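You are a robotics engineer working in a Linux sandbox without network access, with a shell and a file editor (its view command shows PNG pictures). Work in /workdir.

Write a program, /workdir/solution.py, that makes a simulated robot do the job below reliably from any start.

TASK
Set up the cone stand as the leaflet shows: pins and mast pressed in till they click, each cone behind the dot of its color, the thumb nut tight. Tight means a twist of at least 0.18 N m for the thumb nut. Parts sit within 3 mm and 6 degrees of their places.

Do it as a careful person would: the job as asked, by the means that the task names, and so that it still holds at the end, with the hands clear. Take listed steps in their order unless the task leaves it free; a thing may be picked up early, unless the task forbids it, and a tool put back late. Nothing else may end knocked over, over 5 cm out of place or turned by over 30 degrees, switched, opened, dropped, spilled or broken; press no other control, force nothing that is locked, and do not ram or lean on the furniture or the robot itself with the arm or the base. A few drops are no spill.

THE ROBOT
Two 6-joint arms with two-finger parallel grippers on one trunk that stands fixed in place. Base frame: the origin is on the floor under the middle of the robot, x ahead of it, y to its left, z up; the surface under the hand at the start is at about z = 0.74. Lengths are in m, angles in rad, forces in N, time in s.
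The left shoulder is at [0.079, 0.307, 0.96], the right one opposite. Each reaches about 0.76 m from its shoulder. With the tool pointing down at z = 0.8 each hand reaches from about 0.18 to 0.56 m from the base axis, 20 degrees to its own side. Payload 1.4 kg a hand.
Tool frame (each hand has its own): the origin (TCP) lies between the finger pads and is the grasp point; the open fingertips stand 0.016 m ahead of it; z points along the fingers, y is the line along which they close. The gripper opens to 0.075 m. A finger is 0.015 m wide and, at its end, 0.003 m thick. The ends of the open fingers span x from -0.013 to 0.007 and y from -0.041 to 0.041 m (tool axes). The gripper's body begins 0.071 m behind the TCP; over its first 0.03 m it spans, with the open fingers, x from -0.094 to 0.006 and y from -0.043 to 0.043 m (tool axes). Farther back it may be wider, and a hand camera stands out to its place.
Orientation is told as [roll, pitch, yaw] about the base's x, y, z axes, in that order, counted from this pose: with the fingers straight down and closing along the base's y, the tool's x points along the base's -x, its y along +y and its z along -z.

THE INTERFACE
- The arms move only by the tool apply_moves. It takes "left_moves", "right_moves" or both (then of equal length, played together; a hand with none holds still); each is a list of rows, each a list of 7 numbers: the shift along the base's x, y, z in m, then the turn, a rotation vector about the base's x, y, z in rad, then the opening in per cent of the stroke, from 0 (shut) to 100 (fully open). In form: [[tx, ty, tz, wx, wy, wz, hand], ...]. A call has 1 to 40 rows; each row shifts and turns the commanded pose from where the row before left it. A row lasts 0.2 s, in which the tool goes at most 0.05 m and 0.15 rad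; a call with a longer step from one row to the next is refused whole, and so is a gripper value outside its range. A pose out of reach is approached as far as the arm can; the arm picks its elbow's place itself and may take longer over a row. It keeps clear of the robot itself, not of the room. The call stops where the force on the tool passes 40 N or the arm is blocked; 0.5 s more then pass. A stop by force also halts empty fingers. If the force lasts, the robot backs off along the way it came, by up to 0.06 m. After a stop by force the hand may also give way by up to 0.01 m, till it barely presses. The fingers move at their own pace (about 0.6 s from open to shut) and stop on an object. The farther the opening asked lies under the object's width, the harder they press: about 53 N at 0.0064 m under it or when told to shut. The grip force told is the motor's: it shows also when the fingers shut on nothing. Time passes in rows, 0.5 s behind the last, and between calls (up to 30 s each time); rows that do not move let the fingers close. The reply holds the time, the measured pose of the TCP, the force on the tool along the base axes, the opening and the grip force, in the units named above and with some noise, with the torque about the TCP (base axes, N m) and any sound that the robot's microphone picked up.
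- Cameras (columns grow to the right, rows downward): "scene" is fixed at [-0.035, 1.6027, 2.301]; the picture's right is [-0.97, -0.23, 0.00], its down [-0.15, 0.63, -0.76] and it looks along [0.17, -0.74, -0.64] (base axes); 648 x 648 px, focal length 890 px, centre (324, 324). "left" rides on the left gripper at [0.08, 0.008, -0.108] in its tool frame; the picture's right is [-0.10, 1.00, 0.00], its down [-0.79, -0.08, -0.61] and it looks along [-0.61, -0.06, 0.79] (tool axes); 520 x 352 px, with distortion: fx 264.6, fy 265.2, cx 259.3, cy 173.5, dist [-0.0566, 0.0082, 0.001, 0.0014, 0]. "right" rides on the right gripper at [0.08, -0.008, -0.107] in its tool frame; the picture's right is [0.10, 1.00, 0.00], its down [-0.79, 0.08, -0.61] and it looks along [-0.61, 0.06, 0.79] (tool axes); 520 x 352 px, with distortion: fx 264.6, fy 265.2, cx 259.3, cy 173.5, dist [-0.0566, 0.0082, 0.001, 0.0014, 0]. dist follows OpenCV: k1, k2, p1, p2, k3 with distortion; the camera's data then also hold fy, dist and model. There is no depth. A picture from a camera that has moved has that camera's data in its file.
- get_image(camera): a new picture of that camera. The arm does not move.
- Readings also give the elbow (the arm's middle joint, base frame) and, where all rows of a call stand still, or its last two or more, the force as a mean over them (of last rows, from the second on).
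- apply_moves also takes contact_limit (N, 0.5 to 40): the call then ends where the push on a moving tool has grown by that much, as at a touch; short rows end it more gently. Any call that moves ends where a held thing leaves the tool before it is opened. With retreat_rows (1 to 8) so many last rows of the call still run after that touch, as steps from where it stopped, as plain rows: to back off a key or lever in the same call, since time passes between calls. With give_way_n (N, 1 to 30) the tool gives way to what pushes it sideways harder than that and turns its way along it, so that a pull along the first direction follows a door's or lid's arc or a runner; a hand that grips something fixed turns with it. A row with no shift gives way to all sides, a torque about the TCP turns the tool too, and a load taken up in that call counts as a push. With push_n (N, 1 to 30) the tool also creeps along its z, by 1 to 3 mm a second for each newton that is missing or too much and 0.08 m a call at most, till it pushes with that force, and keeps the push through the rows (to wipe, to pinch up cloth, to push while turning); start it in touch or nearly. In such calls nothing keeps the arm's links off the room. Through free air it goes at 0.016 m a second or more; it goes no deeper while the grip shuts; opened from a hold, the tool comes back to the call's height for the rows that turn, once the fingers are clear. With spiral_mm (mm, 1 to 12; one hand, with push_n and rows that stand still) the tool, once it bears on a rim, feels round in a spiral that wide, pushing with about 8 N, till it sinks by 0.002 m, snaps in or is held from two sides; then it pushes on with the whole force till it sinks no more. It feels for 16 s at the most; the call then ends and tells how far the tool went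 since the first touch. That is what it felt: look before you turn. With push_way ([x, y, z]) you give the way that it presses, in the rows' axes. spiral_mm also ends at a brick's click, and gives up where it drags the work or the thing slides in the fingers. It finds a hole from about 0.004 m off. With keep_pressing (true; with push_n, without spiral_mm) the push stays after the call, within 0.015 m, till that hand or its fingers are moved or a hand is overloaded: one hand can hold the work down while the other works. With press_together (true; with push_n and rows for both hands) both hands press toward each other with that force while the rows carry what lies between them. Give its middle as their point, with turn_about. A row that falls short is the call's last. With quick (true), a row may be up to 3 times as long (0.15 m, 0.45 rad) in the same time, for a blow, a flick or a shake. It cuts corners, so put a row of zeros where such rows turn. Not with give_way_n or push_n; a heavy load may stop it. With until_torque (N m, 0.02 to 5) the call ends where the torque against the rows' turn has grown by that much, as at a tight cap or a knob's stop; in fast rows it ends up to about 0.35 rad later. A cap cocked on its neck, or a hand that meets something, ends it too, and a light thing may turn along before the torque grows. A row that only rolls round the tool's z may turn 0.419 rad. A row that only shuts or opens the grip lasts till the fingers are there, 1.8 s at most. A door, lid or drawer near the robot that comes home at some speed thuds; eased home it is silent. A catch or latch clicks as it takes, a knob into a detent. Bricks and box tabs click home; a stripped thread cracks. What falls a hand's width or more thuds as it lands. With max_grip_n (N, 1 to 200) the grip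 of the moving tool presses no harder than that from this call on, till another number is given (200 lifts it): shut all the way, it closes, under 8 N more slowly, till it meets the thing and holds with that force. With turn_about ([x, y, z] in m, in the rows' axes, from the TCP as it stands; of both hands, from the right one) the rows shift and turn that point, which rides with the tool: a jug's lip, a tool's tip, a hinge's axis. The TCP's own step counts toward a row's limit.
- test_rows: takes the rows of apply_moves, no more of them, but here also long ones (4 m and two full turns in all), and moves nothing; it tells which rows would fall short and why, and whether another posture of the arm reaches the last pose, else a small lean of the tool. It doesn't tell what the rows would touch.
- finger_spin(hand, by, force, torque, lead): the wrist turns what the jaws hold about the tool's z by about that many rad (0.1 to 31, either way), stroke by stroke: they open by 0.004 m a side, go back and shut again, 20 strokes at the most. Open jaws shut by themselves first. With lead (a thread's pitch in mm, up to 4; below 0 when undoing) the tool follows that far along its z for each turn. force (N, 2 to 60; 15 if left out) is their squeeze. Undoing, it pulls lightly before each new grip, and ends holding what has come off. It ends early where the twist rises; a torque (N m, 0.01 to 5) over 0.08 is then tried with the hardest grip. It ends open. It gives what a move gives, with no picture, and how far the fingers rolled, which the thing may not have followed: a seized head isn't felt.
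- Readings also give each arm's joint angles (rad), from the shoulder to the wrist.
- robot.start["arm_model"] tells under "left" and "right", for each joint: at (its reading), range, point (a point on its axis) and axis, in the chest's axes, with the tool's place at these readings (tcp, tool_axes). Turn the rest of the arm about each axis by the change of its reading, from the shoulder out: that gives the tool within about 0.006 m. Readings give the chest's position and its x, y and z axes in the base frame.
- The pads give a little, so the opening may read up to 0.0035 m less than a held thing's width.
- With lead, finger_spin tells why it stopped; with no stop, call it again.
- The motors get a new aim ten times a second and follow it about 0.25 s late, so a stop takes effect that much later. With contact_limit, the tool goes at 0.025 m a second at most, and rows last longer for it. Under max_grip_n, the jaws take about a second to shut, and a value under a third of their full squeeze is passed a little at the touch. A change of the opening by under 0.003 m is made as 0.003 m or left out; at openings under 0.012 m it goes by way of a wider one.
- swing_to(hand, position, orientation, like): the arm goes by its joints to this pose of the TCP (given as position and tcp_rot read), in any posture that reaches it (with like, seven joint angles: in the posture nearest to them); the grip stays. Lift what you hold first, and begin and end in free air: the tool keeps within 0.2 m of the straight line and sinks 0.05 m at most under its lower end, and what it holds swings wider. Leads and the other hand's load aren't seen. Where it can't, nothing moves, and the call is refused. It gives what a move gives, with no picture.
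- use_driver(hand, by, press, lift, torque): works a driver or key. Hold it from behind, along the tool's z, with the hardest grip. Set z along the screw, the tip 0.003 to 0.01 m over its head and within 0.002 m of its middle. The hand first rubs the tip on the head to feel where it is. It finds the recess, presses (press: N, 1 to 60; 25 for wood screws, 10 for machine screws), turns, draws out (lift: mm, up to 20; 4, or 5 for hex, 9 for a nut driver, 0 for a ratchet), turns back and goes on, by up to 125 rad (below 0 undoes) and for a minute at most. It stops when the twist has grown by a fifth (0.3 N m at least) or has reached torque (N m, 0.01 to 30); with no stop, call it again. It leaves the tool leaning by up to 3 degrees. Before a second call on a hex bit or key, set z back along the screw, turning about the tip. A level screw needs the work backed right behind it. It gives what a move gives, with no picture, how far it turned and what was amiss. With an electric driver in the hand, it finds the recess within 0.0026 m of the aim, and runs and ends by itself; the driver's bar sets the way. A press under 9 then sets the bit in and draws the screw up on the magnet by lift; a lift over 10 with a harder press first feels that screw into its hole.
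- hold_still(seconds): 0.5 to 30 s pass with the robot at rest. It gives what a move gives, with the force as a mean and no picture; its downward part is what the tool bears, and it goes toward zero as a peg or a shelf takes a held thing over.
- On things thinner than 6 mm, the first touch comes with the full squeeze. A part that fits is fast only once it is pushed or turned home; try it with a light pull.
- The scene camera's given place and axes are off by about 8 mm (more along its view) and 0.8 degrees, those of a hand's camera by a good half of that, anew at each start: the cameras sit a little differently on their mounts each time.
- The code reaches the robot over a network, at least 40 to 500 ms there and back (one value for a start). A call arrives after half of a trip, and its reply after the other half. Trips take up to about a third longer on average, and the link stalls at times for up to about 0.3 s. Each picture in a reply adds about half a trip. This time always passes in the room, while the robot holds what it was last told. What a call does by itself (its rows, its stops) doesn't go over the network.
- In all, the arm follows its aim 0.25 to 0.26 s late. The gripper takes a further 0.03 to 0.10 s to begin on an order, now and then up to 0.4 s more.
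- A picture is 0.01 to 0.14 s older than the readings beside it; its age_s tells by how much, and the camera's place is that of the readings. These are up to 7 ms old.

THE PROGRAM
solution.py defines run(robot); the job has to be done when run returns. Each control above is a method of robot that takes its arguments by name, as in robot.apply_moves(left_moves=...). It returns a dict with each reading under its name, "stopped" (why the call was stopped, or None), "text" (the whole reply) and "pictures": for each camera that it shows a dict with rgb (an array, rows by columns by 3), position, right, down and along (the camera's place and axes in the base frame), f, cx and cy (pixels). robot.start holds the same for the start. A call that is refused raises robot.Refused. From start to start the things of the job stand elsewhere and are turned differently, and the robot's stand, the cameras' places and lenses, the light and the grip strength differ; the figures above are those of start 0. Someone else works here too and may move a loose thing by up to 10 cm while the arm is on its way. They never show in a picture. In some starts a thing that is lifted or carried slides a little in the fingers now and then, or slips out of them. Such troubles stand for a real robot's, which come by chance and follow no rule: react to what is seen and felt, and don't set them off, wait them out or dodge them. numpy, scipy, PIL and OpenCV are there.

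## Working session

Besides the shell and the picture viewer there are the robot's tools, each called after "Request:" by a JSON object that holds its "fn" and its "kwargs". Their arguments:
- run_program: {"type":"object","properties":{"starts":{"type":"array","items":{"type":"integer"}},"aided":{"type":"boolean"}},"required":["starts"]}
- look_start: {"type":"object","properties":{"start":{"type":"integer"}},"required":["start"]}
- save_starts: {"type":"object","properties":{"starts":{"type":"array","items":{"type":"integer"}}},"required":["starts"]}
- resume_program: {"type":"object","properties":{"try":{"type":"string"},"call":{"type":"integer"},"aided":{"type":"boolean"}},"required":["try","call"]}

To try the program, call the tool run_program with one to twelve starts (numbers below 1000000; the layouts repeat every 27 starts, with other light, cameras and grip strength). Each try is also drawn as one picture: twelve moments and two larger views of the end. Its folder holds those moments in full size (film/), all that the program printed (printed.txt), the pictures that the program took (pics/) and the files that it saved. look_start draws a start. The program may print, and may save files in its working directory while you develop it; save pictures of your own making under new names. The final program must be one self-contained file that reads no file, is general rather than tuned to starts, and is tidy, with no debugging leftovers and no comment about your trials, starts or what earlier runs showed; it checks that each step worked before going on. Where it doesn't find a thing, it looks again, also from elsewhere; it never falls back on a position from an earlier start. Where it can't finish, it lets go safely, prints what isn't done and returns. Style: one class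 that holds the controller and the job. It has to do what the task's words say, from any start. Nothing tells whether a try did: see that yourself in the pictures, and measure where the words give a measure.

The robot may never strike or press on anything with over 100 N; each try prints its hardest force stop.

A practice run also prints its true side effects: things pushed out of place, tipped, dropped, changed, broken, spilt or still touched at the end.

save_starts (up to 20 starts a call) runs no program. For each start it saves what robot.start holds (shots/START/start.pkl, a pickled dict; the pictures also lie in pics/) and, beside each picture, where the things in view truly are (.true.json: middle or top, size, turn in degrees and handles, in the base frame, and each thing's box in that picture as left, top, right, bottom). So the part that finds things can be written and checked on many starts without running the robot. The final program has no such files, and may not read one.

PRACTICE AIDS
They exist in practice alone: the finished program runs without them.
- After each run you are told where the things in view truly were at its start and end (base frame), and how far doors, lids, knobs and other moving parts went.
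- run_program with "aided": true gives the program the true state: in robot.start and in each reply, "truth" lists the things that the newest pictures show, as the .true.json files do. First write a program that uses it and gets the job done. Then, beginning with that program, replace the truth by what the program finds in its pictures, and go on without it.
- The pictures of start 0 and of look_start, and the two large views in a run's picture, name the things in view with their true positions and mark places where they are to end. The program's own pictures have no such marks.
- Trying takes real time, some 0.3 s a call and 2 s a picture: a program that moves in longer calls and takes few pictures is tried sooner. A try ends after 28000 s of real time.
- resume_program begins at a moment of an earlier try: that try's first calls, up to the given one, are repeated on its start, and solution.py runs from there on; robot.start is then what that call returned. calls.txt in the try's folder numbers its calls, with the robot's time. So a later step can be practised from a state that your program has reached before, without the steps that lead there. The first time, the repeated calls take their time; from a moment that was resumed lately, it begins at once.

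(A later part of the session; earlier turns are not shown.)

```bash
cd /workdir; cat src/g_job.py
```

```text
    # ---- taking a part

    def grasp(self, plan):
        """Closes the fingers on a part, which they follow by sight on their way in; returns its grip."""
        part, hand, spec = plan.part, plan.hand, GRIPS[plan.part.kind]
        self.failures.append((hand, self.grasp_pose(part, plan.way)))
        self.park(self.other(hand))
        self.open_to(hand, spec.wide)
        self.travel(hand, self.grasp_pose(part, plan.way) @ shift(z=-0.09))
        seen = False
        for back in (0.04, 0.0):
            seen |= self.sight(plan, 0.012)
            if not seen and back == 0:
                raise RuntimeError(f'the {part.kind} does not show ahead of the fingers')
            self.slide(hand, self.grasp_pose(part, plan.way) @ shift(z=-back))
        self.sight(plan, 0.005)
        for _ in range(2):
            goal = self.grasp_pose(part, plan.way)
            if norm(place_of(goal) - place_of(self.tool(hand))) > 2 * MM:
                self.follow(hand, [self.joints_for(hand, goal)] * 2)
        grip = inverse(self.tool(hand)) @ part.frame
        miss = carry(grip, UP * spec.height) - carry(inverse(goal) @ part.frame, UP * spec.height)
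        if abs(miss[1]) > (spec.wide - spec.width) / 2 - MM or norm(miss) > 0.012:
            raise RuntimeError(f'the fingers did not get round the {part.kind}')
        self.shut(hand, spec.force)
        if not 0.7 * spec.width < hand.opening < spec.width + 0.007:
            raise RuntimeError(f'the fingers did not close on the {part.kind}')
        self.failures.pop()
        return between_pads(part, grip)

    def hold(self, plan):
        part, hand = plan.part, plan.hand
        part.grip = part.hold = self.grasp(plan)
        part.hand, hand.load, part.doubt = hand, part, None

    def take(self, plan):
        """Lifts a part clear of where it stands, and measures how it lies in the fingers."""
        part, hand, lift = plan.part, plan.hand, GRIPS[plan.part.kind].lift
        if plan.ease == 0:
            raise RuntimeError(f'there is no way to take the {part.kind}')
        self.hold(plan)
        part.moves += 1
        start, low, self.clicked = self.tool(hand), part.frame[2, 3], False
        sunk = SUNK[part.kind, 'rack'] * MM if part.parent is self.rack else 0.0
        if sunk and not self.draw_out(part, start, sunk - 5 * MM):
            self.put_back(part, start, 'sticks in the rack')
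        part.parent = None
        self.slide(hand, shift(z=lift) @ start, 0.007)
        self.measure(part)
        risen = part.frame[2, 3] - low
        if sunk and risen < sunk - 4 * MM:
            self.put_back(part, shift(z=-risen) @ self.tool(hand), 'has slid in the fingers')
        if risen < lift - 7 * MM:
            self.slide(hand, shift(z=lift - risen) @ self.tool(hand), 0.007)

    def put_back(self, part, tool, why):
        part.parent = self.rack
        self.bear(part.hand, tool, place_of(part.grip), [0 * UP] * 3)
        self.release(part)
        raise RuntimeError(f'the {part.kind} {why}')

    def draw_out(self, part, start, rise):
        """Draws a part up in short steps, so that the rack stays down if it sticks; tells whether it came."""
        hand, stalls, point = part.hand, 0, place_of(part.grip)
        while stalls < 5:
            before = self.tool(hand)[2, 3] - start[2, 3]
            if before > rise:
                return True
            self.bear(hand, shift(z=before + 0.009) @ start, point, [0.3 * stalls * UP] * (5 if stalls else 2), 0.8 * stalls)
            stalls += self.tool(hand)[2, 3] - start[2, 3] < before + 0.003
            self.note('    draw', stalls, (place_of(self.tool(hand)) - place_of(start)) * 1000, turn_of(self.tool(hand) @ inverse(start)) / DEG)
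        return False

    def sight(self, plan, reach):
        """Makes sure by a picture that the part has not moved and the grasp has room; tells whether the part shows."""
        part, shot = plan.part, self.look(plan.hand)
        loose = part.parent in (None, self.rack)
        base = None if loose else self.see_base(shot)
        self.check_surroundings(shot)
        there = base is not None or self.relocate(part, shot, reach)
        if base is not None:
            part.frame = base @ inverse(self.base.frame) @ part.frame
        if there is False and (loose or reach > 0.01):
            if loose:
                self.forget(part)
            raise RuntimeError(f'the {part.kind} is not where it was')
        if self.taking(plan.hand, part, plan.way, *self.surroundings(part), BARELY) == 0:
            raise RuntimeError(f'there is no room to take the {part.kind} that way')
        return bool(there)

    # ---- setting a part down

    def deliver(self, part, place):
        """Carries a held part to its place, fits it there and lets go."""
        hand = part.hand
        self.park(self.other(hand))
        angle = self.best_turn(part, place)
        hovers = [self.seated(part, place, angle, place.entry + rise) for rise in (0.035, 0.022, HOVER)]
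        self.travel(hand, next((tool for tool in hovers if joint_room(self.joints(hand, tool)) > 0.04), hovers[-1]))
        self.insert(part, place, angle)
        self.finish(part, place, firm=False)

    def best_turn(self, part, place):
        """The angle at which a held part goes to its place with the most room and in the best view."""
        eases, turns = self.settings(part.hand, part, part.grip, place), []
        low, high = self.widest_stroke(eases) if part is self.nut else (0, 0)
        if high > low:
            return (low + high) / 2 * DEG
        for angle in sorted(eases, key=eases.get, reverse=True):
            if eases[angle] > 0.75 * max(eases.values()) and all(abs(wrap(angle - other, 360)) > 40 for other in turns):
                turns.append(angle)
        if len(turns) < 2 or not place.lookouts:
            return max(eases, key=eases.get) * DEG
        return DEG * max(turns[:3], key=lambda angle: eases[angle] + self.lookouts(
            part, place, self.seated(part, place, angle * DEG))[1])

    def refit(self, part):
        """Takes a firm hold of a part that is in its place but not yet home, and brings it home."""
        place = part.place
        if part.refits >= 4:
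            raise RuntimeError(f'the {part.kind} does not go home')
        self.hold(self.firm_plan(part))
        part.refits += 1
        if not place.free:
            self.insert(part, place, min(np.multiply(GRIPS[part.kind].turns, DEG),
                                         key=lambda angle: abs(wrap(angle - self.angle(part, place)))))
        self.finish(part, place, firm=True)

    @staticmethod
    def seated(part, place, angle, height=0.0, peck=(0, 0, 0)):
        """The tool's pose with a held part turned by an angle, at a height above its seat."""
        return shift(*peck[:2], height) @ place_frame(place) @ spin(angle + peck[2]) @ inverse(part.grip)

    def height(self, part, place):
        """How far a held part is above its seat."""
        return (self.tool(part.hand) @ part.grip)[2, 3] - place_frame(place)[2, 3]

    def angle(self, part, place):
        """How far a held part is turned against its seat."""
        return heading(inverse(place_frame(place)) @ self.tool(part.hand) @ part.grip)

    def astray(self, part, place):
        """Whether a held part is too far to the side to be in its place."""
        return norm((self.tool(part.hand) @ part.grip)[:2, 3] - place_frame(place)[:2, 3]) > 2 * MM + 2 * place.slack

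    def insert(self, part, place, angle):
        """Lines a held part up with its place and lowers it, again and again till it is in."""
        part.place = part.parent = None
        lookouts, _ = self.lookouts(part, place, self.seated(part, place, angle))
        self.measure(part, place, lookouts)
        for attempt, peck in enumerate(PECKS):
            if attempt % 3 == 0 or self.astray(part, place):
                self.line_up(part, place, angle, peck, lookouts)
            elif self.height(part, place) > place.entry - 4 * MM:
                self.hover(part, place, angle, peck)
            self.work_down(part, place, self.seated(part, place, angle, 0.0, peck))
            if place.parent is None:
                return
            self.measure(part, place, lookouts)
            if self.clicked or self.height(part, place) < place.deep and not self.astray(part, place):
                part.place = place
                return
        raise RuntimeError(f'the {part.kind} does not go in')

    def misfit(self, part, place, angle, peck):
        """How far a held part is from hovering just above where it will touch; up to 1 is near enough."""
        miss = gap(self.seated(part, place, angle, place.entry + 3 * MM, peck) @ part.grip, self.tool(part.hand) @ part.grip)
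        return max(norm(miss[:2]) / place.slack, abs(miss[2]) / (3 * MM), norm(miss[3:]) / (1.5 * DEG))

    def hover(self, part, place, angle, peck):
        """Brings a held part, by the readings, to just above where it will touch."""
        hand, wanted = part.hand, self.seated(part, place, angle, place.entry + 3 * MM, peck)
        if norm(gap(wanted, self.tool(hand))[:2]) > 0.03 and self.height(part, place) > place.entry:
            self.travel(hand, shift(z=HOVER) @ wanted)
        for again in range(4):
            self.stroke(hand, wanted)
            self.note('    stroke', gap(wanted @ part.grip, self.tool(hand) @ part.grip) * ((1000,) * 3 + (57,) * 3), 'sag', hand.sag * 1000, 'lag', hand.lag * 1000)
            if self.misfit(part, place, angle, peck) < 1 + again / 4:
                return

    def line_up(self, part, place, angle, peck, lookouts):
        """Brings a held part, by sight, to just above where it will touch."""
        for attempt in range(4):
            self.hover(part, place, angle, peck)
            self.measure(part, place, lookouts, 2)
            if self.misfit(part, place, angle, peck) < 1.8 + attempt / 3:
                return

    def work_down(self, part, place, goal):
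        """Lowers a part as far as it goes, shaking or scrubbing it where it sticks."""
        stalls = 0
        for _ in range(20):
            before = self.height(part, place)
            inside = before < place.entry - 0.005
            aim = max(before - (0.025 if inside and place.slack > 0.8 * MM else 0.008), place.free - 3 * MM)
            if inside and stalls % 2:
                self.scrub(part, shift(z=aim) @ goal, 0.7 * (stalls - 1))
            else:
                self.press(part, shift(z=aim) @ goal, [1.5 * stalls] * (6 if stalls else 3), 0.8 * stalls)
            now = self.height(part, place)
            stalls = 0 if now < (before + aim) / 2 - MM else stalls + 1
            if now < place.free + 0.5 * MM or stalls > (1 if now > place.entry - 3 * MM else 3) or (
                    stalls and self.astray(part, place)):
                return

    def press(self, part, goal, forces, wiggle=0.0, quick=False):
        """Pushes a held part down, with one force a row."""
        self.bear(part.hand, goal, place_of(part.grip), [-UP * force for force in forces], wiggle, quick)

    def scrub(self, part, goal, force):
        """Presses a held part lightly down while the hand twists it to and fro and bears round its sides."""
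        hand, frame, path, pushes = part.hand, goal @ part.grip, [], []
        for k in range(1, 17):
            side = 1.3 * math.sin(math.pi * k / 16) * np.array([math.cos(1.2 * k), math.sin(1.2 * k), 0])
            path.append(self.joints_for(hand, frame @ spin(4.5 * DEG * math.sin(math.pi * k / 4)) @ inverse(part.grip)))
            pushes.append(lead_for(hand.side, path[-1], place_of(frame), side - UP * force))
        self.follow(hand, path, pushes)

    def finish(self, part, place, firm):
        """Fastens a part that is in, lets go and checks it.  Only a firm hold is strained to its limit."""
        hand = part.hand
        if place.parent is not None and part.kind == self.unfitted()[0].kind:
            part.done = not place.free or (self.screw_down if part is self.nut else self.press_home)(part, place, firm)
        self.release(part, place)
        self.confirm(part, hand)

    def press_home(self, part, place, firm):
        """Presses harder and harder, and tells whether the part has clicked home."""
        goal = self.seated(part, place, self.angle(part, place))
        most = (0.26 if firm else 0.19) / self.softness(part.hand, goal, place_of(place_frame(place)))
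        for peak in (15, 21, 27, 32, 37, 42):
            if peak < most and not self.clicked:
                self.press(part, goal, peak * PULSE, quick=peak > 25)
        if firm and not self.clicked:
            self.measure(part, place, self.lookouts(part, place, goal)[0])
            return part.refits > 2 and self.height(part, place) < 1.5 * MM
        return self.clicked

    def screw_down(self, nut, place, firm):
        """Turns the nut clockwise, stroke by stroke, till it stands fast from the start of a stroke."""
        hand, spec, force, resisted = nut.hand, GRIPS['nut'], GRIPS['nut'].force, False
        low, high = np.multiply(self.widest_stroke(self.settings(hand, nut, nut.grip, place)), DEG)
        if high - low < (10 if firm else 85) * DEG:
            return False
        middle, marks = (low + high) / 2, np.linspace(high - 15 * DEG, low, math.ceil((high - low) / (40 * DEG) + 0.6))
        at = middle + wrap(self.angle(nut, place) - middle)
        height = nut.seat[2, 3] - place.seat[2, 3] if firm else place.free
        nut.grip = pose(UP * spec.ahead, nut.grip[:3, :3]) @ shift(z=-spec.height)

        def swing(end, push=None):
            """Turns the hand about the stud, clear of the bar; returns the twist that it reads at the end."""
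            nonlocal at
            tools = [self.seated(nut, place, angle, max(height, 3.5 * MM))
                     for angle in np.linspace(at, end, int(abs(end - at) / 0.135) + 2)]
            path, stud = [self.joints_for(hand, tool) for tool in tools[1:] + tools[-1:]], place_of(place_frame(place))
            self.follow(hand, path, None if push is None else [lead_for(hand.side, q, stud, -UP * push) for q in path])
            lag = turn_of(self.tool(hand) @ inverse(tools[-1]))[2]
            self.note(f'    swing {at/DEG:.0f}->{end/DEG:.0f} h {height*1000:.1f} Tz {hand.torque[2]:.2f} lag {lag:.3f} open {hand.opening*1000:.1f}', (place_of(self.tool(hand)) - place_of(tools[-1])) * 1000)
            at = end
            return (hand.torque[2] + lag * JOINT_STIFFNESS[5]) / 2

        def go_back():
            self.open_to(hand, spec.width + 0.013)
            for _ in range(3):
                swing(high)
                if norm(gap(self.seated(nut, place, high, max(height, 3.5 * MM)), self.tool(hand))[:3]) < 2.5 * MM:
                    break

        self.park(self.other(hand))
        go_back()
        idle = {mark: swing(mark, 0.0) for mark in marks}
        for stroke in range(int(10 * 2 * math.pi / (high - low)) + 10):
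            go_back()
            self.shut(hand, force)
            for mark in marks if height < 1.3 * MM or resisted or stroke == 0 else marks[-1:]:
                height = max(0.0, height - PITCH * (at - mark) / (2 * math.pi))
                twist = swing(mark, 3.0 if height > place.free - PITCH else 0.0) - idle[mark]
                if twist > STIFF:
                    break
            if resisted and twist > TIGHT and mark == marks[0]:
                return True
            resisted = twist > STIFF
            force = min(55, force * (1 + 0.2 * resisted))
        return False

    def release(self, part, place=None):
        """Lets go of a part at a place, or where it sits, and backs off."""
        hand, place = part.hand, place or part.place or new_place(part.kind, part.parent, part.seat)
        rest = np.clip(self.height(part, place), 0, place.free) * (not part.done)
        self.open_to(hand, max(hand.opening, GRIPS[part.kind].width) + 0.014)
        part.hand = hand.load = None
        self.lodge(part, place, rest)
        self.slide(hand, self.tool(hand) @ shift(z=-0.05))

    def confirm(self, part, hand):
        """Checks by sight that a part has stayed where it was put."""
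        shots = [self.look(hand)]
        if part.place is None:
            if not self.relocate(part, shots[0], 0.008):
                self.forget(part)
            return
        shots.append(self.look(self.other(hand)))
        for shot in shots:
            self.see_base(shot)
        for shot in shots:
            self.mark_gripper(shot)
        fit = self.fit_against_stand(part, part.frame, spread(MM, MM, 3 * MM, 0.02, 0.02, 0.04), shots, outline_of(part))
        self.note('confirm', part.kind, np.round(fit.shares, 2).tolist(), fit.step * ((1000,) * 3 + (57,) * 3))
        if max(fit.shares) < 0.35 and not self.relocate(part, shots[0], 0.008):
            self.forget(part)
            raise RuntimeError(f'the {part.kind} has not stayed in its place')
        if part.done and part.kind not in RACK_SEATS and fit.step[2] > 2.2 * MM and part.refits < 2:
            part.done, part.seat = False, part.seat @ shift(z=fit.step[2])
            self.put(part, part.parent.frame @ part.seat)

    # ---- bringing the base within reach

    def base_goal(self):
        """Where the base can be pulled to, between the trays and on the table; None if it may stay."""
        start = self.base.frame
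        rim = frame_lines(0 * UP, *BASE_HALF, (16, 8))[:, :3]
        trays = cv2.dilate(np.uint8(self.tray), np.ones((7, 7), np.uint8))
        near = 0.395 - 0.7 * max(0.0, -0.06 - start[1, 3])    # the left arm has to reach its socket
        for pull in np.arange(start[0, 3] - near, 0.039, -0.005):
            for side in (0.0, 0.007, -0.007, 0.014, -0.014, 0.021, -0.021):
                goal = shift(-pull, side) @ start
                swept = np.vstack([carry(shift(-pull * share, side * share) @ start, rim) for share in (0.4, 0.7, 1)])
                front = carry(goal, line((-0.048, -0.13, 0), (-0.048, 0.13, 0), 20)[:, :3])
                if not on_map(trays, swept).any() and on_map(self.bare, front).mean() > 0.8:
                    return goal
        return None

    def bring_base_near(self):
        """Pulls the base toward the robot if the arms could not reach over its mast."""
        while self.pulls < 4 and (goal := self.base_goal()) is not None:
            swept = [block(frame, *BASE_HALF, 0.0, TABLE, TABLE + 0.1)
                     for frame in (goal, shift(*(place_of(goal) + place_of(self.base.frame)) / 2) @ spin(heading(goal)))]
            loose = [part for part in self.parts if part.kind in ('holder', 'cone', 'bar', 'nut') and not part.place
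                     and clearance(balls_at(part.frame, BALLS[part.kind]), swept) < 0.008]
            if loose:
                plan = self.spare_plan(loose[0], [], swept)
                if plan is None:
                    self.pulls += 4
                    return
                self.take(plan)
                self.deliver(plan.part, plan.place)
                self.find_lost()
            else:
                self.pull_base(goal)

    def pull_base(self, goal):
        handles = [self.socket] * (not self.mast.place) + [part for part in self.parts if part.done and part.kind in ('pin', 'mast')]
        move, plans = goal @ inverse(self.base.frame), []
        for handle in handles:
            for (name, *_), (ease, way) in self.takings(handle).items():
                hand = self.hands[name == 'right']
                if ease > 0 and joint_room(self.joints(hand, move @ self.grasp_pose(handle, way))) > 0.05:
                    plans.append(Record(part=handle, hand=hand, way=way, ease=ease - 3 * abs(handle.seat[1, 3])))
        if not plans:
            self.pulls += 4
            return
        plan = max(plans, key=lambda plan: plan.ease)
        hand, before = plan.hand, self.base.frame
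        self.grasp(plan)
        self.pulls += 1
        if norm(gap(before, self.base.frame)[:2]) < 0.01:
            start = self.tool(hand)
            self.drag(hand, move @ start)
            self.state[-3:-1] += (place_of(self.tool(hand)) - place_of(start))[:2]
            self.put(self.base, on_table(*self.state[-3:]))
        self.open_to(hand, GRIPS[plan.part.kind].wide)
        self.slide(hand, self.tool(hand) @ shift(z=-0.06))
        self.seek_base(hand)

    def drag(self, hand, goal):
        """Takes the tool to a pose level with it, by tugs as hard as what it holds needs."""
        force, way = 10.0, unit((place_of(goal) - place_of(self.tool(hand))) * (1, 1, 0))
        for _ in range(16):
            rest = (place_of(goal) - place_of(self.tool(hand))) @ way
            if rest < 0.008 or force > 30:
                return
            step = min(rest, 0.024)
            self.bear(hand, pose((step - rest) * way) @ goal, 0 * UP, np.outer(PULSE, force * way))
            moved = rest - (place_of(goal) - place_of(self.tool(hand))) @ way
            self.note(f'    drag {force:.0f} rest {rest*1000:.1f} moved {moved*1000:.1f}', gap(goal, self.tool(hand)) * ((1000,) * 3 + (57,) * 3), hand.force)
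            force += max(0.0, 4 * (0.8 - moved / step))

    # ---- the job

    def all_places(self):
        places = [new_place('mast', self.base, pose(SOCKET - UP * 0.024), 24, 5, 15, 2, 0.6),
                  new_place('bar', self.mast, shift(z=0.162), 28, 0, 2.8, 2, 0.6),
                  new_place('nut', self.bar, shift(z=0.016), 12, 6.5, 9.2, 1, 0.6)]
        for hole, colour in zip(HOLES, self.colours):
            places += [new_place('pin', self.base, pose(hole - UP * 0.012), 12, 4, 8, 1, 0.6),
                       new_place('holder', self.base, pose(hole), 70, 0, 3, 1, 1.0),
                       new_place('cone', self.base, pose(hole + UP * 0.0035), 66, 0, 3, 1, 1.5, colour)]
        return places

    def free_places(self, kind):
        return [place for place in self.places
                if place.kind == kind and all(part.place is not place for part in self.parts)]

    def unfitted(self):
        """The parts that are not yet home, in the leaflet's order."""
        return [part for kind in ORDER for part in self.parts if part.kind == kind and not part.done]

    def fit_next(self):
        """Fits one more part, or moves one to where it can be taken better."""
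        self.find_lost()
        kind, self.least = self.unfitted()[0].kind, ROOMY
        parts, places = [part for part in self.unfitted() if part.kind == kind], self.free_places(kind)
        held = next((hand.load for hand in self.hands if hand.load), None)
        if held is None:
            self.bring_base_near()
            for part in parts:
                if part.place:
                    self.refit(part)
                    return
            plan = self.best_move(parts, places)
            if plan.ease == 0:
                self.least = BARELY
                plan = self.best_move(parts, places)
            self.take(plan)
            held, places = plan.part, [plan.place]
        elif held is self.mast:
            places = self.free_places('mast')
        options = [(max(self.settings(held.hand, held, held.grip, place).values()), place) for place in places
                   if place.kind == held.kind and (place.parent is None or place.colour == held.colour)]
        ease, place = max(options, key=lambda option: option[0], default=(0, None))
        self.deliver(held, place if ease > 0 else self.spare_place(held))

    def check_hold(self, hand):
        """Raises if the hand's load has left the fingers."""
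        part = hand.load
        if part is not None and hand.order == 0 and hand.opening < 0.6 * GRIPS[part.kind].width:
            if part.place or part.parent:
                self.release(part)
            else:
                part.frame, part.hand, hand.load = self.tool(hand) @ part.grip, None, None
                self.forget(part)
            raise RuntimeError(f'the {part.kind} has left the fingers')

    def recover(self):
        """Frees both hands from whatever they touch, and looks for the base."""
        for hand in sorted(self.hands, key=lambda hand: hand.load is not None):
            self.stay(hand, 2)
            self.check_hold(hand)
            if hand.load and (hand.load.place or hand.load.parent):
                self.release(hand.load)
            tool, room_at = self.tool(hand), self.gauge(hand)
            if hand.load is not None:
                ways = [shift(z=rise) @ tool for rise in (0.08, 0.05, 0.03)]
            else:
                self.open_to(hand, max(hand.opening + 0.012, 0.02))
                ways = [tool @ shift(z=-back) for back in (0.06, 0.03)]
            ways = [way for way in ways if joint_room(q := self.joints(hand, way)) > 0.02 and room_at(q) > room_at(hand.q)]
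            if ways and room_at(hand.q) < 0.02:
                self.slide(hand, ways[0], 0.007)
            if hand.load is None:
                self.park(hand)
        self.seek_base(min(self.hands, key=lambda hand: hand.load is not None))

    def persist(self, step):
        """Does a step; if it fails, recovers and does it again."""
        for attempt in range(ATTEMPTS):
            try:
                if attempt:
                    self.recover()
                return step()
            except Exception as trouble:
                print(f'Trouble: {trouble}.')
        raise RuntimeError('a step keeps failing')

    def let_go(self):
        """Sets down what is held and takes both hands clear."""
        for hand in self.hands:
            if hand.load is not None:
                self.deliver(hand.load, self.spare_place(hand.load))
        for hand in self.hands:
            self.park(hand)

    def run(self):
        try:
            self.survey()
            for _ in range(40):
                if self.unfitted():
                    self.persist(self.fit_next)
        except RuntimeError as trouble:
            print(f'Giving up: {trouble}.')
        try:
            self.persist(self.let_go)
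        except RuntimeError:
            print('The hands could not be cleared.')
        missing = [part.kind for part in self.unfitted()]
        print('Not fitted: ' + ', '.join(missing) if missing else 'The cone stand is set up.')


def run(robot):
    ConeStand(robot).run()
```

```bash
cd /workdir; cat src/e_see.py; cat dev.py
```

```text
    # ---- finding the parts

    def survey(self):
        """Calibrates both arms, maps the ground and finds all parts."""
        for hand in self.hands:
            self.slide(hand, shift(z=1.01 - self.tool(hand)[2, 3]) @ self.tool(hand), 0.03)
        shots = []
        for hand in self.hands:
            self.seek_base(hand)
            shots += self.calibrate(hand, (0.36, 0.42, 0.48), 3)
            for view in HIGH_VIEWS:
                shots.append(self.high_view(hand, *view))
                self.see_base(shots[-1])
        self.study(shots)
        self.find_lost()
        self.places, self.ceiling = self.all_places(), TRAY
        for hand in self.hands[::-1]:
            self.park(self.other(hand))
            self.calibrate(hand, (0.2, 0.25), 3)

    def study(self, shots):
        for shot in shots:
            self.mark_gripper(shot)
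        for part in self.lost():
            self.identify(part, shots)
        colours = ground_colours([(shot, self.masked(shot)) for shot in shots])
        trays, self.bare, self.tray = ground_map(colours, self.base.frame)
        self.rims = [floor(TABLE - 0.01)] + [rim for tray in trays for rim in rim_blocks(tray)]
        self.clutter = clutter_blocks(self.bare | self.tray, self.base.frame[0, 3] + 0.12)

    def lost(self):
        return [part for part in self.parts if part.frame is None and part.parent is None]

    def find_lost(self):
        """Looks from above for the parts whose places are not known, nearest views first."""
        if not self.lost():
            return
        near, shots = self.lost()[0].last, []

        def distance(hand, view):
            x, y, yaw, lean = view
            ahead = 0.35 * math.tan((lean + 19) * DEG) - 0.1
            return math.hypot(x + ahead * math.cos(yaw * DEG) - near[0],
                              y + ahead * math.sin(yaw * DEG) + hand.side * near[1])

        for hand, view in sorted(itertools.product(self.hands, HIGH_VIEWS + MORE_VIEWS),
                                 key=lambda pair: distance(*pair))[:16]:
            self.park(self.other(hand))
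            shots.append(self.high_view(hand, *view))
            if len(shots) % 2 == 0:
                for part in self.lost():
                    self.identify(part, shots[-6:])
                if not self.lost():
                    return
        raise RuntimeError(f'the {self.lost()[0].kind} is not found')

    def identify(self, part, shots):
        """Searches some shots for a lost part: on the whole table and, once it was handled, in the seats for it."""
        views, places, best, last = [(shot, self.masked(shot)) for shot in shots], [], (0.5, None, None), part.last
        if part.moves:
            places = [place for place in self.free_places(part.kind) if place.colour == part.colour] + self.rack_places(part)
        if part.kind in SECTIONS:
            frames = likely_places(views, part.kind, part.colour or SECTIONS[part.kind][0], 4)
            places += [new_place(part.kind, None, frame) for frame in frames]
        for place in places:
            if best[0] < 0.75 and (place.parent is None or place.parent.frame is not None):
                part.parent, part.frame = place.parent, place_frame(place)
                fit = self.fit_resting(part, shots, 0.012 if place.parent is None else 0.002)
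                if fit is not None and (share := fit.share - 0.15 * (place.parent is not None)) > best[0]:
                    best = share, place, fit.frame
        part.parent, part.frame, part.last = None, None, last
        _, place, frame = best
        if place is not None and place.parent is None:
            self.put(part, frame)
        elif place is not None:
            self.lodge(part, place, place.free)
            part.place = None if place.parent is self.rack else place

    def rack_places(self, part):
        """The rack's empty seats for a part."""
        taken = [place_of(other.seat) for other in self.parts if other.kind == part.kind and other.parent is self.rack]
        return [new_place(part.kind, self.rack, seat, SUNK[part.kind, 'rack'], 0, 8, 1, 1.0)
                for seat in RACK_SEATS.get(part.kind, ()) if all(norm(place_of(seat) - other) > 0.02 for other in taken)]

    def fit_resting(self, part, shots, reach):
        """Fits a part that is not held in its three best shots; None if none shows enough of it."""
        outline = outline_of(part)
        views = [(shot, self.masked(shot, part)) for shot in shots]
        sights = [sight_of(*view, outline, part.frame) for view in views]
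        views = [views[k] for k in np.argsort(sights)[-3:] if sights[k] > max(12, 0.3 * max(sights))]
        if not views:
            return None
        tilt = 0.15 if part.parent is None and part.kind in ('holder', 'bar', 'nut') else 0.015
        middle = shift(z=SHAPES[part.kind][-1][-1] * MM / 2)
        starts = [part.frame @ middle @ pose(rotation=turn((0, roll, 0))) @ inverse(middle)
                  for roll in ((0, -0.4, 0.4) if part.kind == 'bar' and part.parent is None else (0,))]
        offsets = grid(max(0.7 * MM, reach / 10), reach, reach, 0)
        doubt = spread(*np.minimum((0.005, 0.005, 0.003), 0.7 * reach), tilt, tilt, 0.06 if part.parent is None else 0.002)
        return max((fuse([match(view, outline, start, offsets, doubt) for view in views]) for start in starts),
                   key=lambda fit: fit.share)

    def relocate(self, part, shot, reach):
        """Refits a part near where it was, and tells whether it is there; None if it is hidden.

        A slim part shows its distance badly, so what it stands in is fitted first.
        """
        if part.parent is self.rack and part.kind in RACK_SEATS:
            stand = self.block if part is self.mast else self.rack
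            fit = self.fit_resting(stand, [shot], reach)
            self.note(fit.share if fit else 0)
            if fit is not None and fit.share > 0.5:
                self.put(self.rack, fit.frame @ inverse(stand.frame) @ self.rack.frame)
                reach = 0.0015
        fit = self.fit_resting(part, [shot], reach)
        if fit is None:
            return None
        if fit.share > 0.45 and not part.place:
            self.put(part, fit.frame)
        return bool(fit.share > 0.45)

    def check_surroundings(self, shot):
        """Raises if a loose part that should show in a shot has been moved."""
        moved = []
        for part in self.parts:
            if part.kind not in SECTIONS or part.frame is None or part.parent or part.hand:
                continue
            if not 0.03 < carry(inverse(shot.camera), place_of(part.frame))[2] < 0.35:
                continue
            _, pixels, normals, _ = trace(shot, part.frame, outline_of(part))
            pixels = pixels - 5 * normals
            seen = in_view(shot, pixels, self.masked(shot, part))
            if seen.sum() > 25 and seen.mean() > 0.4:
                tinted = sample(tint_mask(shot, part.colour or SECTIONS[part.kind][0]), pixels)[seen].mean()
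                if tinted < 0.35 and self.relocate(part, shot, 0.012) is False:
                    moved.append(part)
        for part in moved:
            self.forget(part)
        if moved:
            raise RuntimeError(f'the {moved[0].kind} has been moved')

    # ---- measuring a held part

    def landmarks(self, shot, subject, lever):
        """Sights of the base and of the other parts fixed to it; lever(frame) gives their levers."""
        sights = [sighting(shot, self.masked(shot), base_outline, self.base.frame, lever(self.base.frame))]
        done = [part for part in self.parts if part.done]
        for part in [self.socket] + done:
            covered = any(other.kind == 'cone' and norm(other.frame[:2, 3] - part.frame[:2, 3]) < 0.01 for other in done)
            if part.kind in ('socket', 'pin', 'mast', 'bar') and part is not subject and not covered:
                sights.append(sighting(shot, self.masked(shot, part), outline_of(part), part.frame, lever(part.frame)))
        return [sight for sight in sights if sight_of(shot, sight.hidden, sight.outline, sight.frame) > 1]

    def fit_against_stand(self, part, frame, doubt, shots, outline):
        """Fits a part along with the stand in some shots, whose cameras are each a little off.

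        The unknowns are six-vectors: the part's move, then each shot's tool's error.  A held part
        shares the error of the last shot, which is its own hand's.
        """
        count, tools = len(shots), [self.tool(shot.hand, shot.q) for shot in shots]

        def lever(index, at, by):
            return np.kron(np.eye(count + 1)[index], transport(inverse(at) @ by))

        own = lever(0, frame, frame)
        whole = own + lever(count, frame, tools[-1]) if part.hand else own
        sights, marks = [], []
        for k, (shot, tool) in enumerate(zip(shots, tools), 1):
            hidden = shot.hidden if shot.hand is part.hand else self.masked(shot, part)
            sights.append(sighting(shot, hidden, outline, frame, whole - lever(k, frame, tool)))
            marks += self.landmarks(shot, part, lambda at: -lever(k, at, tool))
        step, after = adjust(sights + marks, block_diag(doubt, *[TOOL_DOUBT] * count))
        return Record(frame=frame @ nudge(whole @ step), step=step[:6], doubt=after[:6, :6], marks=marks,
                      shares=[sight.share for sight in sights if sight.count > 12] or [0.0])

    def fit_held(self, part, shots, outline):
        """Fits a held part where it was held, and also seeks it as having slid or turned in the fingers."""
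        tool, lever, slim = self.tool(part.hand), transport(inverse(part.hold)), part.kind in RACK_SEATS
        roll, pitch = (0.01, 0.03) if slim else (0.04, 0.05)
        loose = lever @ spread(0.002, 0.001, 0.003, roll, pitch, roll) @ lever.T
        start = tool @ part.hold
        fit = self.fit_against_stand(part, start, loose if part.doubt is None else part.doubt + 0.1 * loose, shots, outline)
        if slim or min(fit.shares) < 0.8:
            frames = [tool @ pose(rotation=turn((0, angle * DEG, 0))) @ part.hold for angle in range(-24, 25, 2)]
            axis = fit.frame[:3, 2]
            offsets = np.array([aside * np.cross(tool[:3, 1], axis) + along * axis for aside in range(-6, 7)
                                for along in np.arange(-45 if slim else -18, 18.1, 1.5)]) * MM
            views = [(shot, shot.hidden if shot.hand is part.hand else self.masked(shot, part)) for shot in shots]
            slid = best_shift(views, frames, outline, offsets)
            wide = self.fit_against_stand(part, slid, loose, shots, outline)
            self.note('   wide', np.round(fit.shares, 2).tolist(), np.round(wide.shares, 2).tolist(), gap(fit.frame, wide.frame) * ((1000,) * 3 + (57,) * 3))
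            margin = 0.04 if slim and gap(fit.frame, wide.frame)[2] < -8 * MM else 0.1
            if np.mean(wide.shares) > np.mean(fit.shares) + margin:
                fit, start = wide, slid
        if max(fit.shares) > 0.6:
            part.hold = inverse(tool) @ start @ nudge(fit.step)
            part.doubt = 2 * fit.doubt if len(shots) > 1 else part.doubt
        return fit

    def measure(self, part, place=None, lookouts=(), most=1):
        """Measures a held part against its place, with its own camera and from the nearest lookouts."""
        hand, witness, shots, sunk = part.hand, self.other(part.hand), [], -1
        for lookout in sorted(lookouts, key=lambda tool: norm(gap(self.tool(witness), tool)))[:most]:
            if norm(gap(self.tool(witness), lookout)[:3]) > 0.02:
                self.travel(witness, lookout)
            shots.append(self.look(witness))
        self.check_hold(hand)
        shots.append(self.look(hand))
        if place is not None and place.parent is not None:
            for shot in shots:
                self.see_base(shot)
            for shot in shots:
                self.mark_gripper(shot)
            if part.kind in RACK_SEATS:
                sunk = place.entry - self.height(part, place)
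        part.frame = self.tool(hand) @ part.grip
        fit = self.fit_held(part, shots, outline_of(part, sunk))
        count, hits = sum(mark.count for mark in fit.marks), sum(mark.hits for mark in fit.marks)
        self.note('measure', part.kind, np.round(fit.shares, 2).tolist(), f'marks {hits}/{count}', 'grip', gap(part.frame, fit.frame) * ((1000,) * 3 + (57,) * 3))
        if place is not None and place.parent is not None and count > 60 and hits < 0.4 * count:
            raise RuntimeError('the stand does not show where it was')
        if max(fit.shares) < 0.4:
            raise RuntimeError(f'the {part.kind} does not show in the fingers')
        part.frame, part.grip = fit.frame, inverse(self.tool(hand)) @ fit.frame

    def lookouts(self, part, place, seated):
        """Poses for the other hand from which its camera sees a held part, its place and the base; and their worth."""
        if not place.lookouts:
            return [], math.inf
        hand, witness = part.hand, self.other(part.hand)
        meeting = carry(place_frame(place), UP * place.entry)
        target = meeting - UP * min(0.08, 0.45 * max(0.0, meeting[2] - TABLE - 0.09))
        hover = self.joints_for(hand, shift(z=place.entry + 3 * MM) @ seated)
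        arm = [hover] + [q for tool in (shift(z=place.entry + 0.035) @ seated, seated, seated @ shift(z=-0.05))
                         if (q := self.joints(hand, tool)) is not None]
        blocks = self.part_blocks([self.base, self.socket, place.parent, self.mast])
        balls, options = self.balls(hand, hover, load=part is self.bar), []
        for tool in self.view_poses(witness, target, (0.19, 0.23, 0.27, 0.32, 0.38), (5, 17, 28, 38, 46),
                                    range(-90, 91, 10), arm):
            eye = place_of(tool @ witness.mount)
            ray = np.c_[np.linspace(target, eye, 36)[2:29], np.zeros(27)]
            if min(clearance(ray, blocks), apart(ray, balls)) > 0.004:
                way, shot = unit(eye - meeting), self.foresee(witness, tool, hover)
                base, held = (in_view(shot, trace(shot, *subject)[1]) for subject in (
                    (self.base.frame, base_outline), (self.tool(hand, hover) @ part.grip, OUTLINES[part.kind])))
                shown = 0.2 * (base.mean() + held.mean()) + 0.4 * min(1.0, held.sum() / 25)
                options.append(Record(tool=tool, way=way, cost=norm(eye - meeting) + 0.3 * way[2] - shown))
        own = [carry(self.tool(hand, hover), place_of(hand.mount)) - meeting] * (place.lookouts == 1)

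        def worth(chosen):
            ways = [math.atan2(way[1], way[0]) for way in own + [option.way for option in chosen]]
            crossing = abs(math.sin(ways[0] - ways[1])) if len(ways) == 2 else 0.0
            return min(0.8, crossing) - sum(option.cost for option in chosen)

        while True:
            best = max(itertools.combinations(options, min(place.lookouts, len(options))), key=worth)
            barred = [option.way for option in best
                      if self.route(witness, witness.q, self.joints(witness, option.tool)) is None]
            if not barred:
                return [option.tool for option in best], worth(best)
            options = [option for option in options if norm(option.way - barred[0]) > 0.1]

import pickle, time, traceback, os, sys
np.set_printoptions(precision=1, suppress=True, linewidth=250)
RESUME = {}; STOP = None; LIMIT = 2800; MAX_TROUBLES = 10
class Logged:
    def __init__(s, robot): s.r = robot; s.start = robot.start; s.Refused = robot.Refused; s.n = 0; s.first = 0; s.truth = robot.start.get('truth'); s.t = 0; s.calls = []; s.out = open('log.txt', 'w', buffering=1)
    def say(s, *a): print(f'[{s.n} t{s.t:.0f}]', *a, file=s.out)
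    def __getattr__(s, name):
        def call(**k):
            s.n += 1
            if s.t > LIMIT: raise Stop
            r = getattr(s.r, name)(**k)
            if r.get('truth'): s.truth = r['truth']
            s.t = r.get('time_s', s.t)
            extra = [l for l in r['text'].split('\n') if l and not l.startswith(('time_s', 'left_', 'right_', 'chest', 'stops so far')) and 'joints allow' not in l]
            if extra and name != 'get_image': s.say('   >>', ' | '.join(extra)[:300])
            s.calls.append((s.n, name, {a: b for a, b in r.items() if a.startswith(('left_', 'right_', 'time'))}))
            return r
        return call
def show(f): return 'None' if f is None else f'{place_of(f)*1000} yaw {heading(f)/DEG:.1f} tilt {tilt_of(f)/DEG:.1f}'
KINDS = {'spool pin': 'pin', 'square mast': 'mast', 'cone holder': 'holder', 'thread guide bar': 'bar', 'thumb nut': 'nut'}
class Stop(BaseException): pass
class Dev(ConeStand):
    def __init__(s, robot):
        s.shots = []; s.jpegs = []; s.tag = ''; s.resumed = False; s.troubles = []; s.count = 0; s.bt = None
        if len(robot.start.get('pictures', ())) == 3: super().__init__(Logged(robot))
        else:
            s.robot = Logged(robot); t = round(robot.start['time_s'], 1)
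            path = min(RESUME, key=lambda p: abs(s.load(p)['time'] - t)); s.__dict__.update(s.load(path)); s.robot.n = s.robot.first = s.calls; s.resumed = True
    def load(s, path):
        class U(pickle.Unpickler):
            def find_class(u, m, n): return Part if n == 'Part' else super().find_class(m, n)
        return U(open(path, 'rb')).load()
    def note(s, *a): s.robot.say(*a)
    def state_copy(s): return [dict(kind=p.kind, colour=p.colour, frame=p.frame, seat=p.seat, parent=p.parent and s.parts.index(p.parent), hand=p.hand and p.hand.name, grip=p.grip, hold=p.hold, doubt=p.doubt, done=p.done, place=next((k for k, q in enumerate(s.places) if q is p.place), None)) for p in s.parts]
    def look(s, hand):
        shot = super().look(hand); o = s.other(hand)
        s.shots.append(dict(n=s.robot.n, file=s.robot.n + 1 - s.robot.first, tag=sys._getframe(1).f_code.co_name + ' ' + s.tag, hand=hand.name, q=hand.q, opening=hand.opening, state=s.state.copy(), mount=hand.mount, mounts=[h.mount for h in s.hands], camera=shot.camera,
            tool=s.tool(hand), other=s.tool(o), oq=o.q, oo=o.opening, f=shot.focal, c=shot.centre, lens=shot.lens, truth=s.robot.truth, parts=s.state_copy(), cream=hand.cream))
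        s.jpegs.append(cv2.imencode('.jpg', shot.rgb[..., ::-1], [cv2.IMWRITE_JPEG_QUALITY, 96, cv2.IMWRITE_JPEG_SAMPLING_FACTOR, cv2.IMWRITE_JPEG_SAMPLING_FACTOR_444])[1])
        b = [t for t in s.robot.truth or () if 'stand base' in t['name']]
        if b: s.bt = shift(*b[0]['centre'][:2], TABLE) @ spin((b[0]['yaw'] + 90) * DEG)
        return shot
    def error(s, part):
        if not s.robot.truth or s.bt is None or part.frame is None: return ''
        mid = carry(s.bt @ inverse(s.base.frame) @ part.frame, UP * SHAPES[part.kind][-1][-1] * MM / 2)
        c = [t for t in s.robot.truth if ('cone' if t['name'].endswith('thread cone') else KINDS.get(t['name'])) == part.kind]
        if not c: return ''
        t = min(c, key=lambda t: norm(mid - t['centre']))
        return f"ERR {(mid - t['centre']) * 1000} tilt {tilt_of(part.frame)/DEG:.1f}/{t['tilt']}"
    def survey(s):
        if s.resumed: return
        s.tag = 'survey'; super().survey(); s.note('base', show(s.base.frame), s.colours)
        for p in s.parts: s.note(' ', p.kind, p.colour or '', show(p.frame))
    def persist(s, step, *a):
        s.count += 1; s.checkpoint(f'{s.count:02d}_' + (s.unfitted()[0].kind if s.unfitted() else 'end'))
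        if STOP and STOP(s, a): raise Stop
        def logged(*a):
            try: return step(*a)
            except Exception as e:
                s.note('TROUBLE', repr(e), [f'{f.name}:{f.lineno}' for f in traceback.extract_tb(e.__traceback__)][1:]); s.troubles.append(e)
                if len(s.troubles) >= MAX_TROUBLES: raise Stop
                raise
        return super().persist(logged, *a)
    def recover(s):
        s.note('recover'); s.tag = 'recover'
        try: super().recover()
        except Exception as e:
            s.note('TROUBLE', repr(e), [f'{f.name}:{f.lineno}' for f in traceback.extract_tb(e.__traceback__)][1:]); raise
    def grasp(s, plan):
        s.tag = plan.part.kind; w = plan.way
        s.note('GRASP', plan.part.kind, plan.part.colour or '', plan.hand.name, f'az {w.azimuth/DEG:.0f} lean {w.lean/DEG:.0f} follow {w.follow} roll {w.roll/DEG:.0f} past {w.past*1000:.0f} ease {plan.ease:.2f}', show(plan.part.frame))
        g = super().grasp(plan); s.note(f'  shut {plan.hand.opening*1000:.1f}'); return g
    def fit_resting(s, part, shots, reach):
        fit = super().fit_resting(part, shots, reach)
        if s.tag != 'survey' and sys._getframe(1).f_code.co_name != 'confirm':
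            s.note('  fit', sys._getframe(2).f_code.co_name, part.kind, fit and f'{fit.share:.2f} d {(place_of(fit.frame) - place_of(part.frame)) * 1000} z {fit.frame[2,3]*1000:.1f} tilt {tilt_of(fit.frame)/DEG:.1f}')
        return fit
    def deliver(s, part, place):
        s.note('DELIVER', part.kind, place.parent and place.parent.kind, show(place_frame(place))); s.place = place; super().deliver(part, place)
    def scrub(s, part, goal, force):
        super().scrub(part, goal, force); f = s.tool(part.hand) @ part.grip
        s.note(f'  press scrub {force:.1f} at', (place_of(f) - place_of(place_frame(s.place))) * 1000, 'rot', gap(goal @ part.grip, f)[3:] / DEG)
    def measure(s, part, place=None, lookouts=(), most=1):
        super().measure(part, place, lookouts, most)
        if place: s.note('    at', gap(place_frame(s.place), part.frame)[:3] * 1000, s.error(part))
    def press(s, part, goal, forces, wiggle=0.0, quick=False):
        hand = part.hand
        try: super().press(part, goal, forces, wiggle, quick)
        finally:
            f = s.tool(hand) @ part.grip; g = gap(goal @ part.grip, f)
            s.note(f'  press {max(forces):.0f} w{wiggle:.1f} aim {((goal @ part.grip)[2,3] - place_frame(s.place)[2,3])*1000:.1f} at', (place_of(f) - place_of(place_frame(s.place))) * 1000, 'rot', g[3:] / DEG, 'F', hand.force)
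    def lookouts(s, part, place, seated):
        o = super().lookouts(part, place, seated); w = s.other(part.hand)
        s.note('  lookouts', [(place_of(t @ w.mount) - carry(place_frame(place), UP * place.entry)) * 1000 for t in o[0]], round(o[1], 2)); return o
    def confirm(s, part, hand):
        super().confirm(part, hand); s.note('  placed', part.done, s.error(part))
    def refit(s, part):
        s.note('REFIT', part.kind); s.place = part.place; super().refit(part)
    def softness(s, *a):
        v = super().softness(*a)
        if sys._getframe(1).f_code.co_name == 'press_home': s.note(f'  softness {v*1000:.1f}')
        return v
    def pull_base(s, goal):
        s.note('PULL', show(s.base.frame), '->', show(goal)); super().pull_base(goal); s.note('  base', show(s.base.frame))
    def checkpoint(s, name):
        s.calls = s.robot.n; s.time = s.robot.t
        d = {k: v for k, v in s.__dict__.items() if k not in ('robot', 'shots', 'resumed', 'jpegs')}; samples = [h.sample for h in s.hands]
        for h in s.hands: h.sample = Record(camera=h.sample.camera, hidden=h.sample.hidden, focal=h.sample.focal, centre=h.sample.centre, lens=h.sample.lens)
        open(f'cp_{name}.pkl', 'wb').write(dumps(d)); s.note('checkpoint', name, 'call', s.robot.n, f'cpu {time.process_time():.0f}')
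    def save(s):
        pickle.dump(dict(shots=s.shots, calls=s.robot.calls), open('log.pkl', 'wb'))
        for k in range(0, len(s.jpegs), 200): pickle.dump(s.jpegs[k:k + 200], open(f'jpegs{k // 200}.pkl', 'wb'))
import types
sys.modules['partmod'] = types.ModuleType('partmod'); sys.modules['partmod'].Part = Part; Part.__module__ = 'partmod'
dumps = pickle.dumps
def run(robot):
    s = Dev(robot)
    try: s.run()
    except Stop: pass
    except Exception as e: print('CRASH', repr(e)); s.note('CRASH', traceback.format_exc())
    finally: s.save()
```

```bash
cd /workdir; for s in 43 80; do echo == $s; grep -n "out of reach" runs/031_start$s/log.txt | cut -c1-420 | head; done; ls runs/031_start43; grep -n "reach" runs/031_start43/calls.txt | head
```

```text
== 43
561:[630 t1182]    >> left hand out of reach, approached as far as the arm can: row 1 (row 1: the arm can't take that pose from this posture; short by 0.0 m and 0.07 rad)
606:[690 t1281]    >> left hand out of reach, approached as far as the arm can: row 1 (row 1: the arm can't take that pose from this posture; short by 0.0 m and 0.052 rad)
== 80
641:[714 t1265]    >> left hand out of reach, approached as far as the arm can: row 1 (row 1: the arm can't take that pose from this posture; short by 0.0 m and 0.07 rad)
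calls.txt
cp_01_pin.pkl
cp_02_pin.pkl
cp_03_pin.pkl
cp_04_pin.pkl
cp_05_pin.pkl
cp_06_holder.pkl
cp_07_holder.pkl
cp_08_holder.pkl
cp_09_holder.pkl
cp_10_cone.pkl
cp_11_cone.pkl
cp_12_cone.pkl
cp_13_cone.pkl
cp_14_mast.pkl
cp_15_bar.pkl
cp_16_nut.pkl
cp_17_nut.pkl
film
film.png
jpegs0.pkl
jpegs1.pkl
log.pkl
log.txt
pics
printed.txt
solution.py
```

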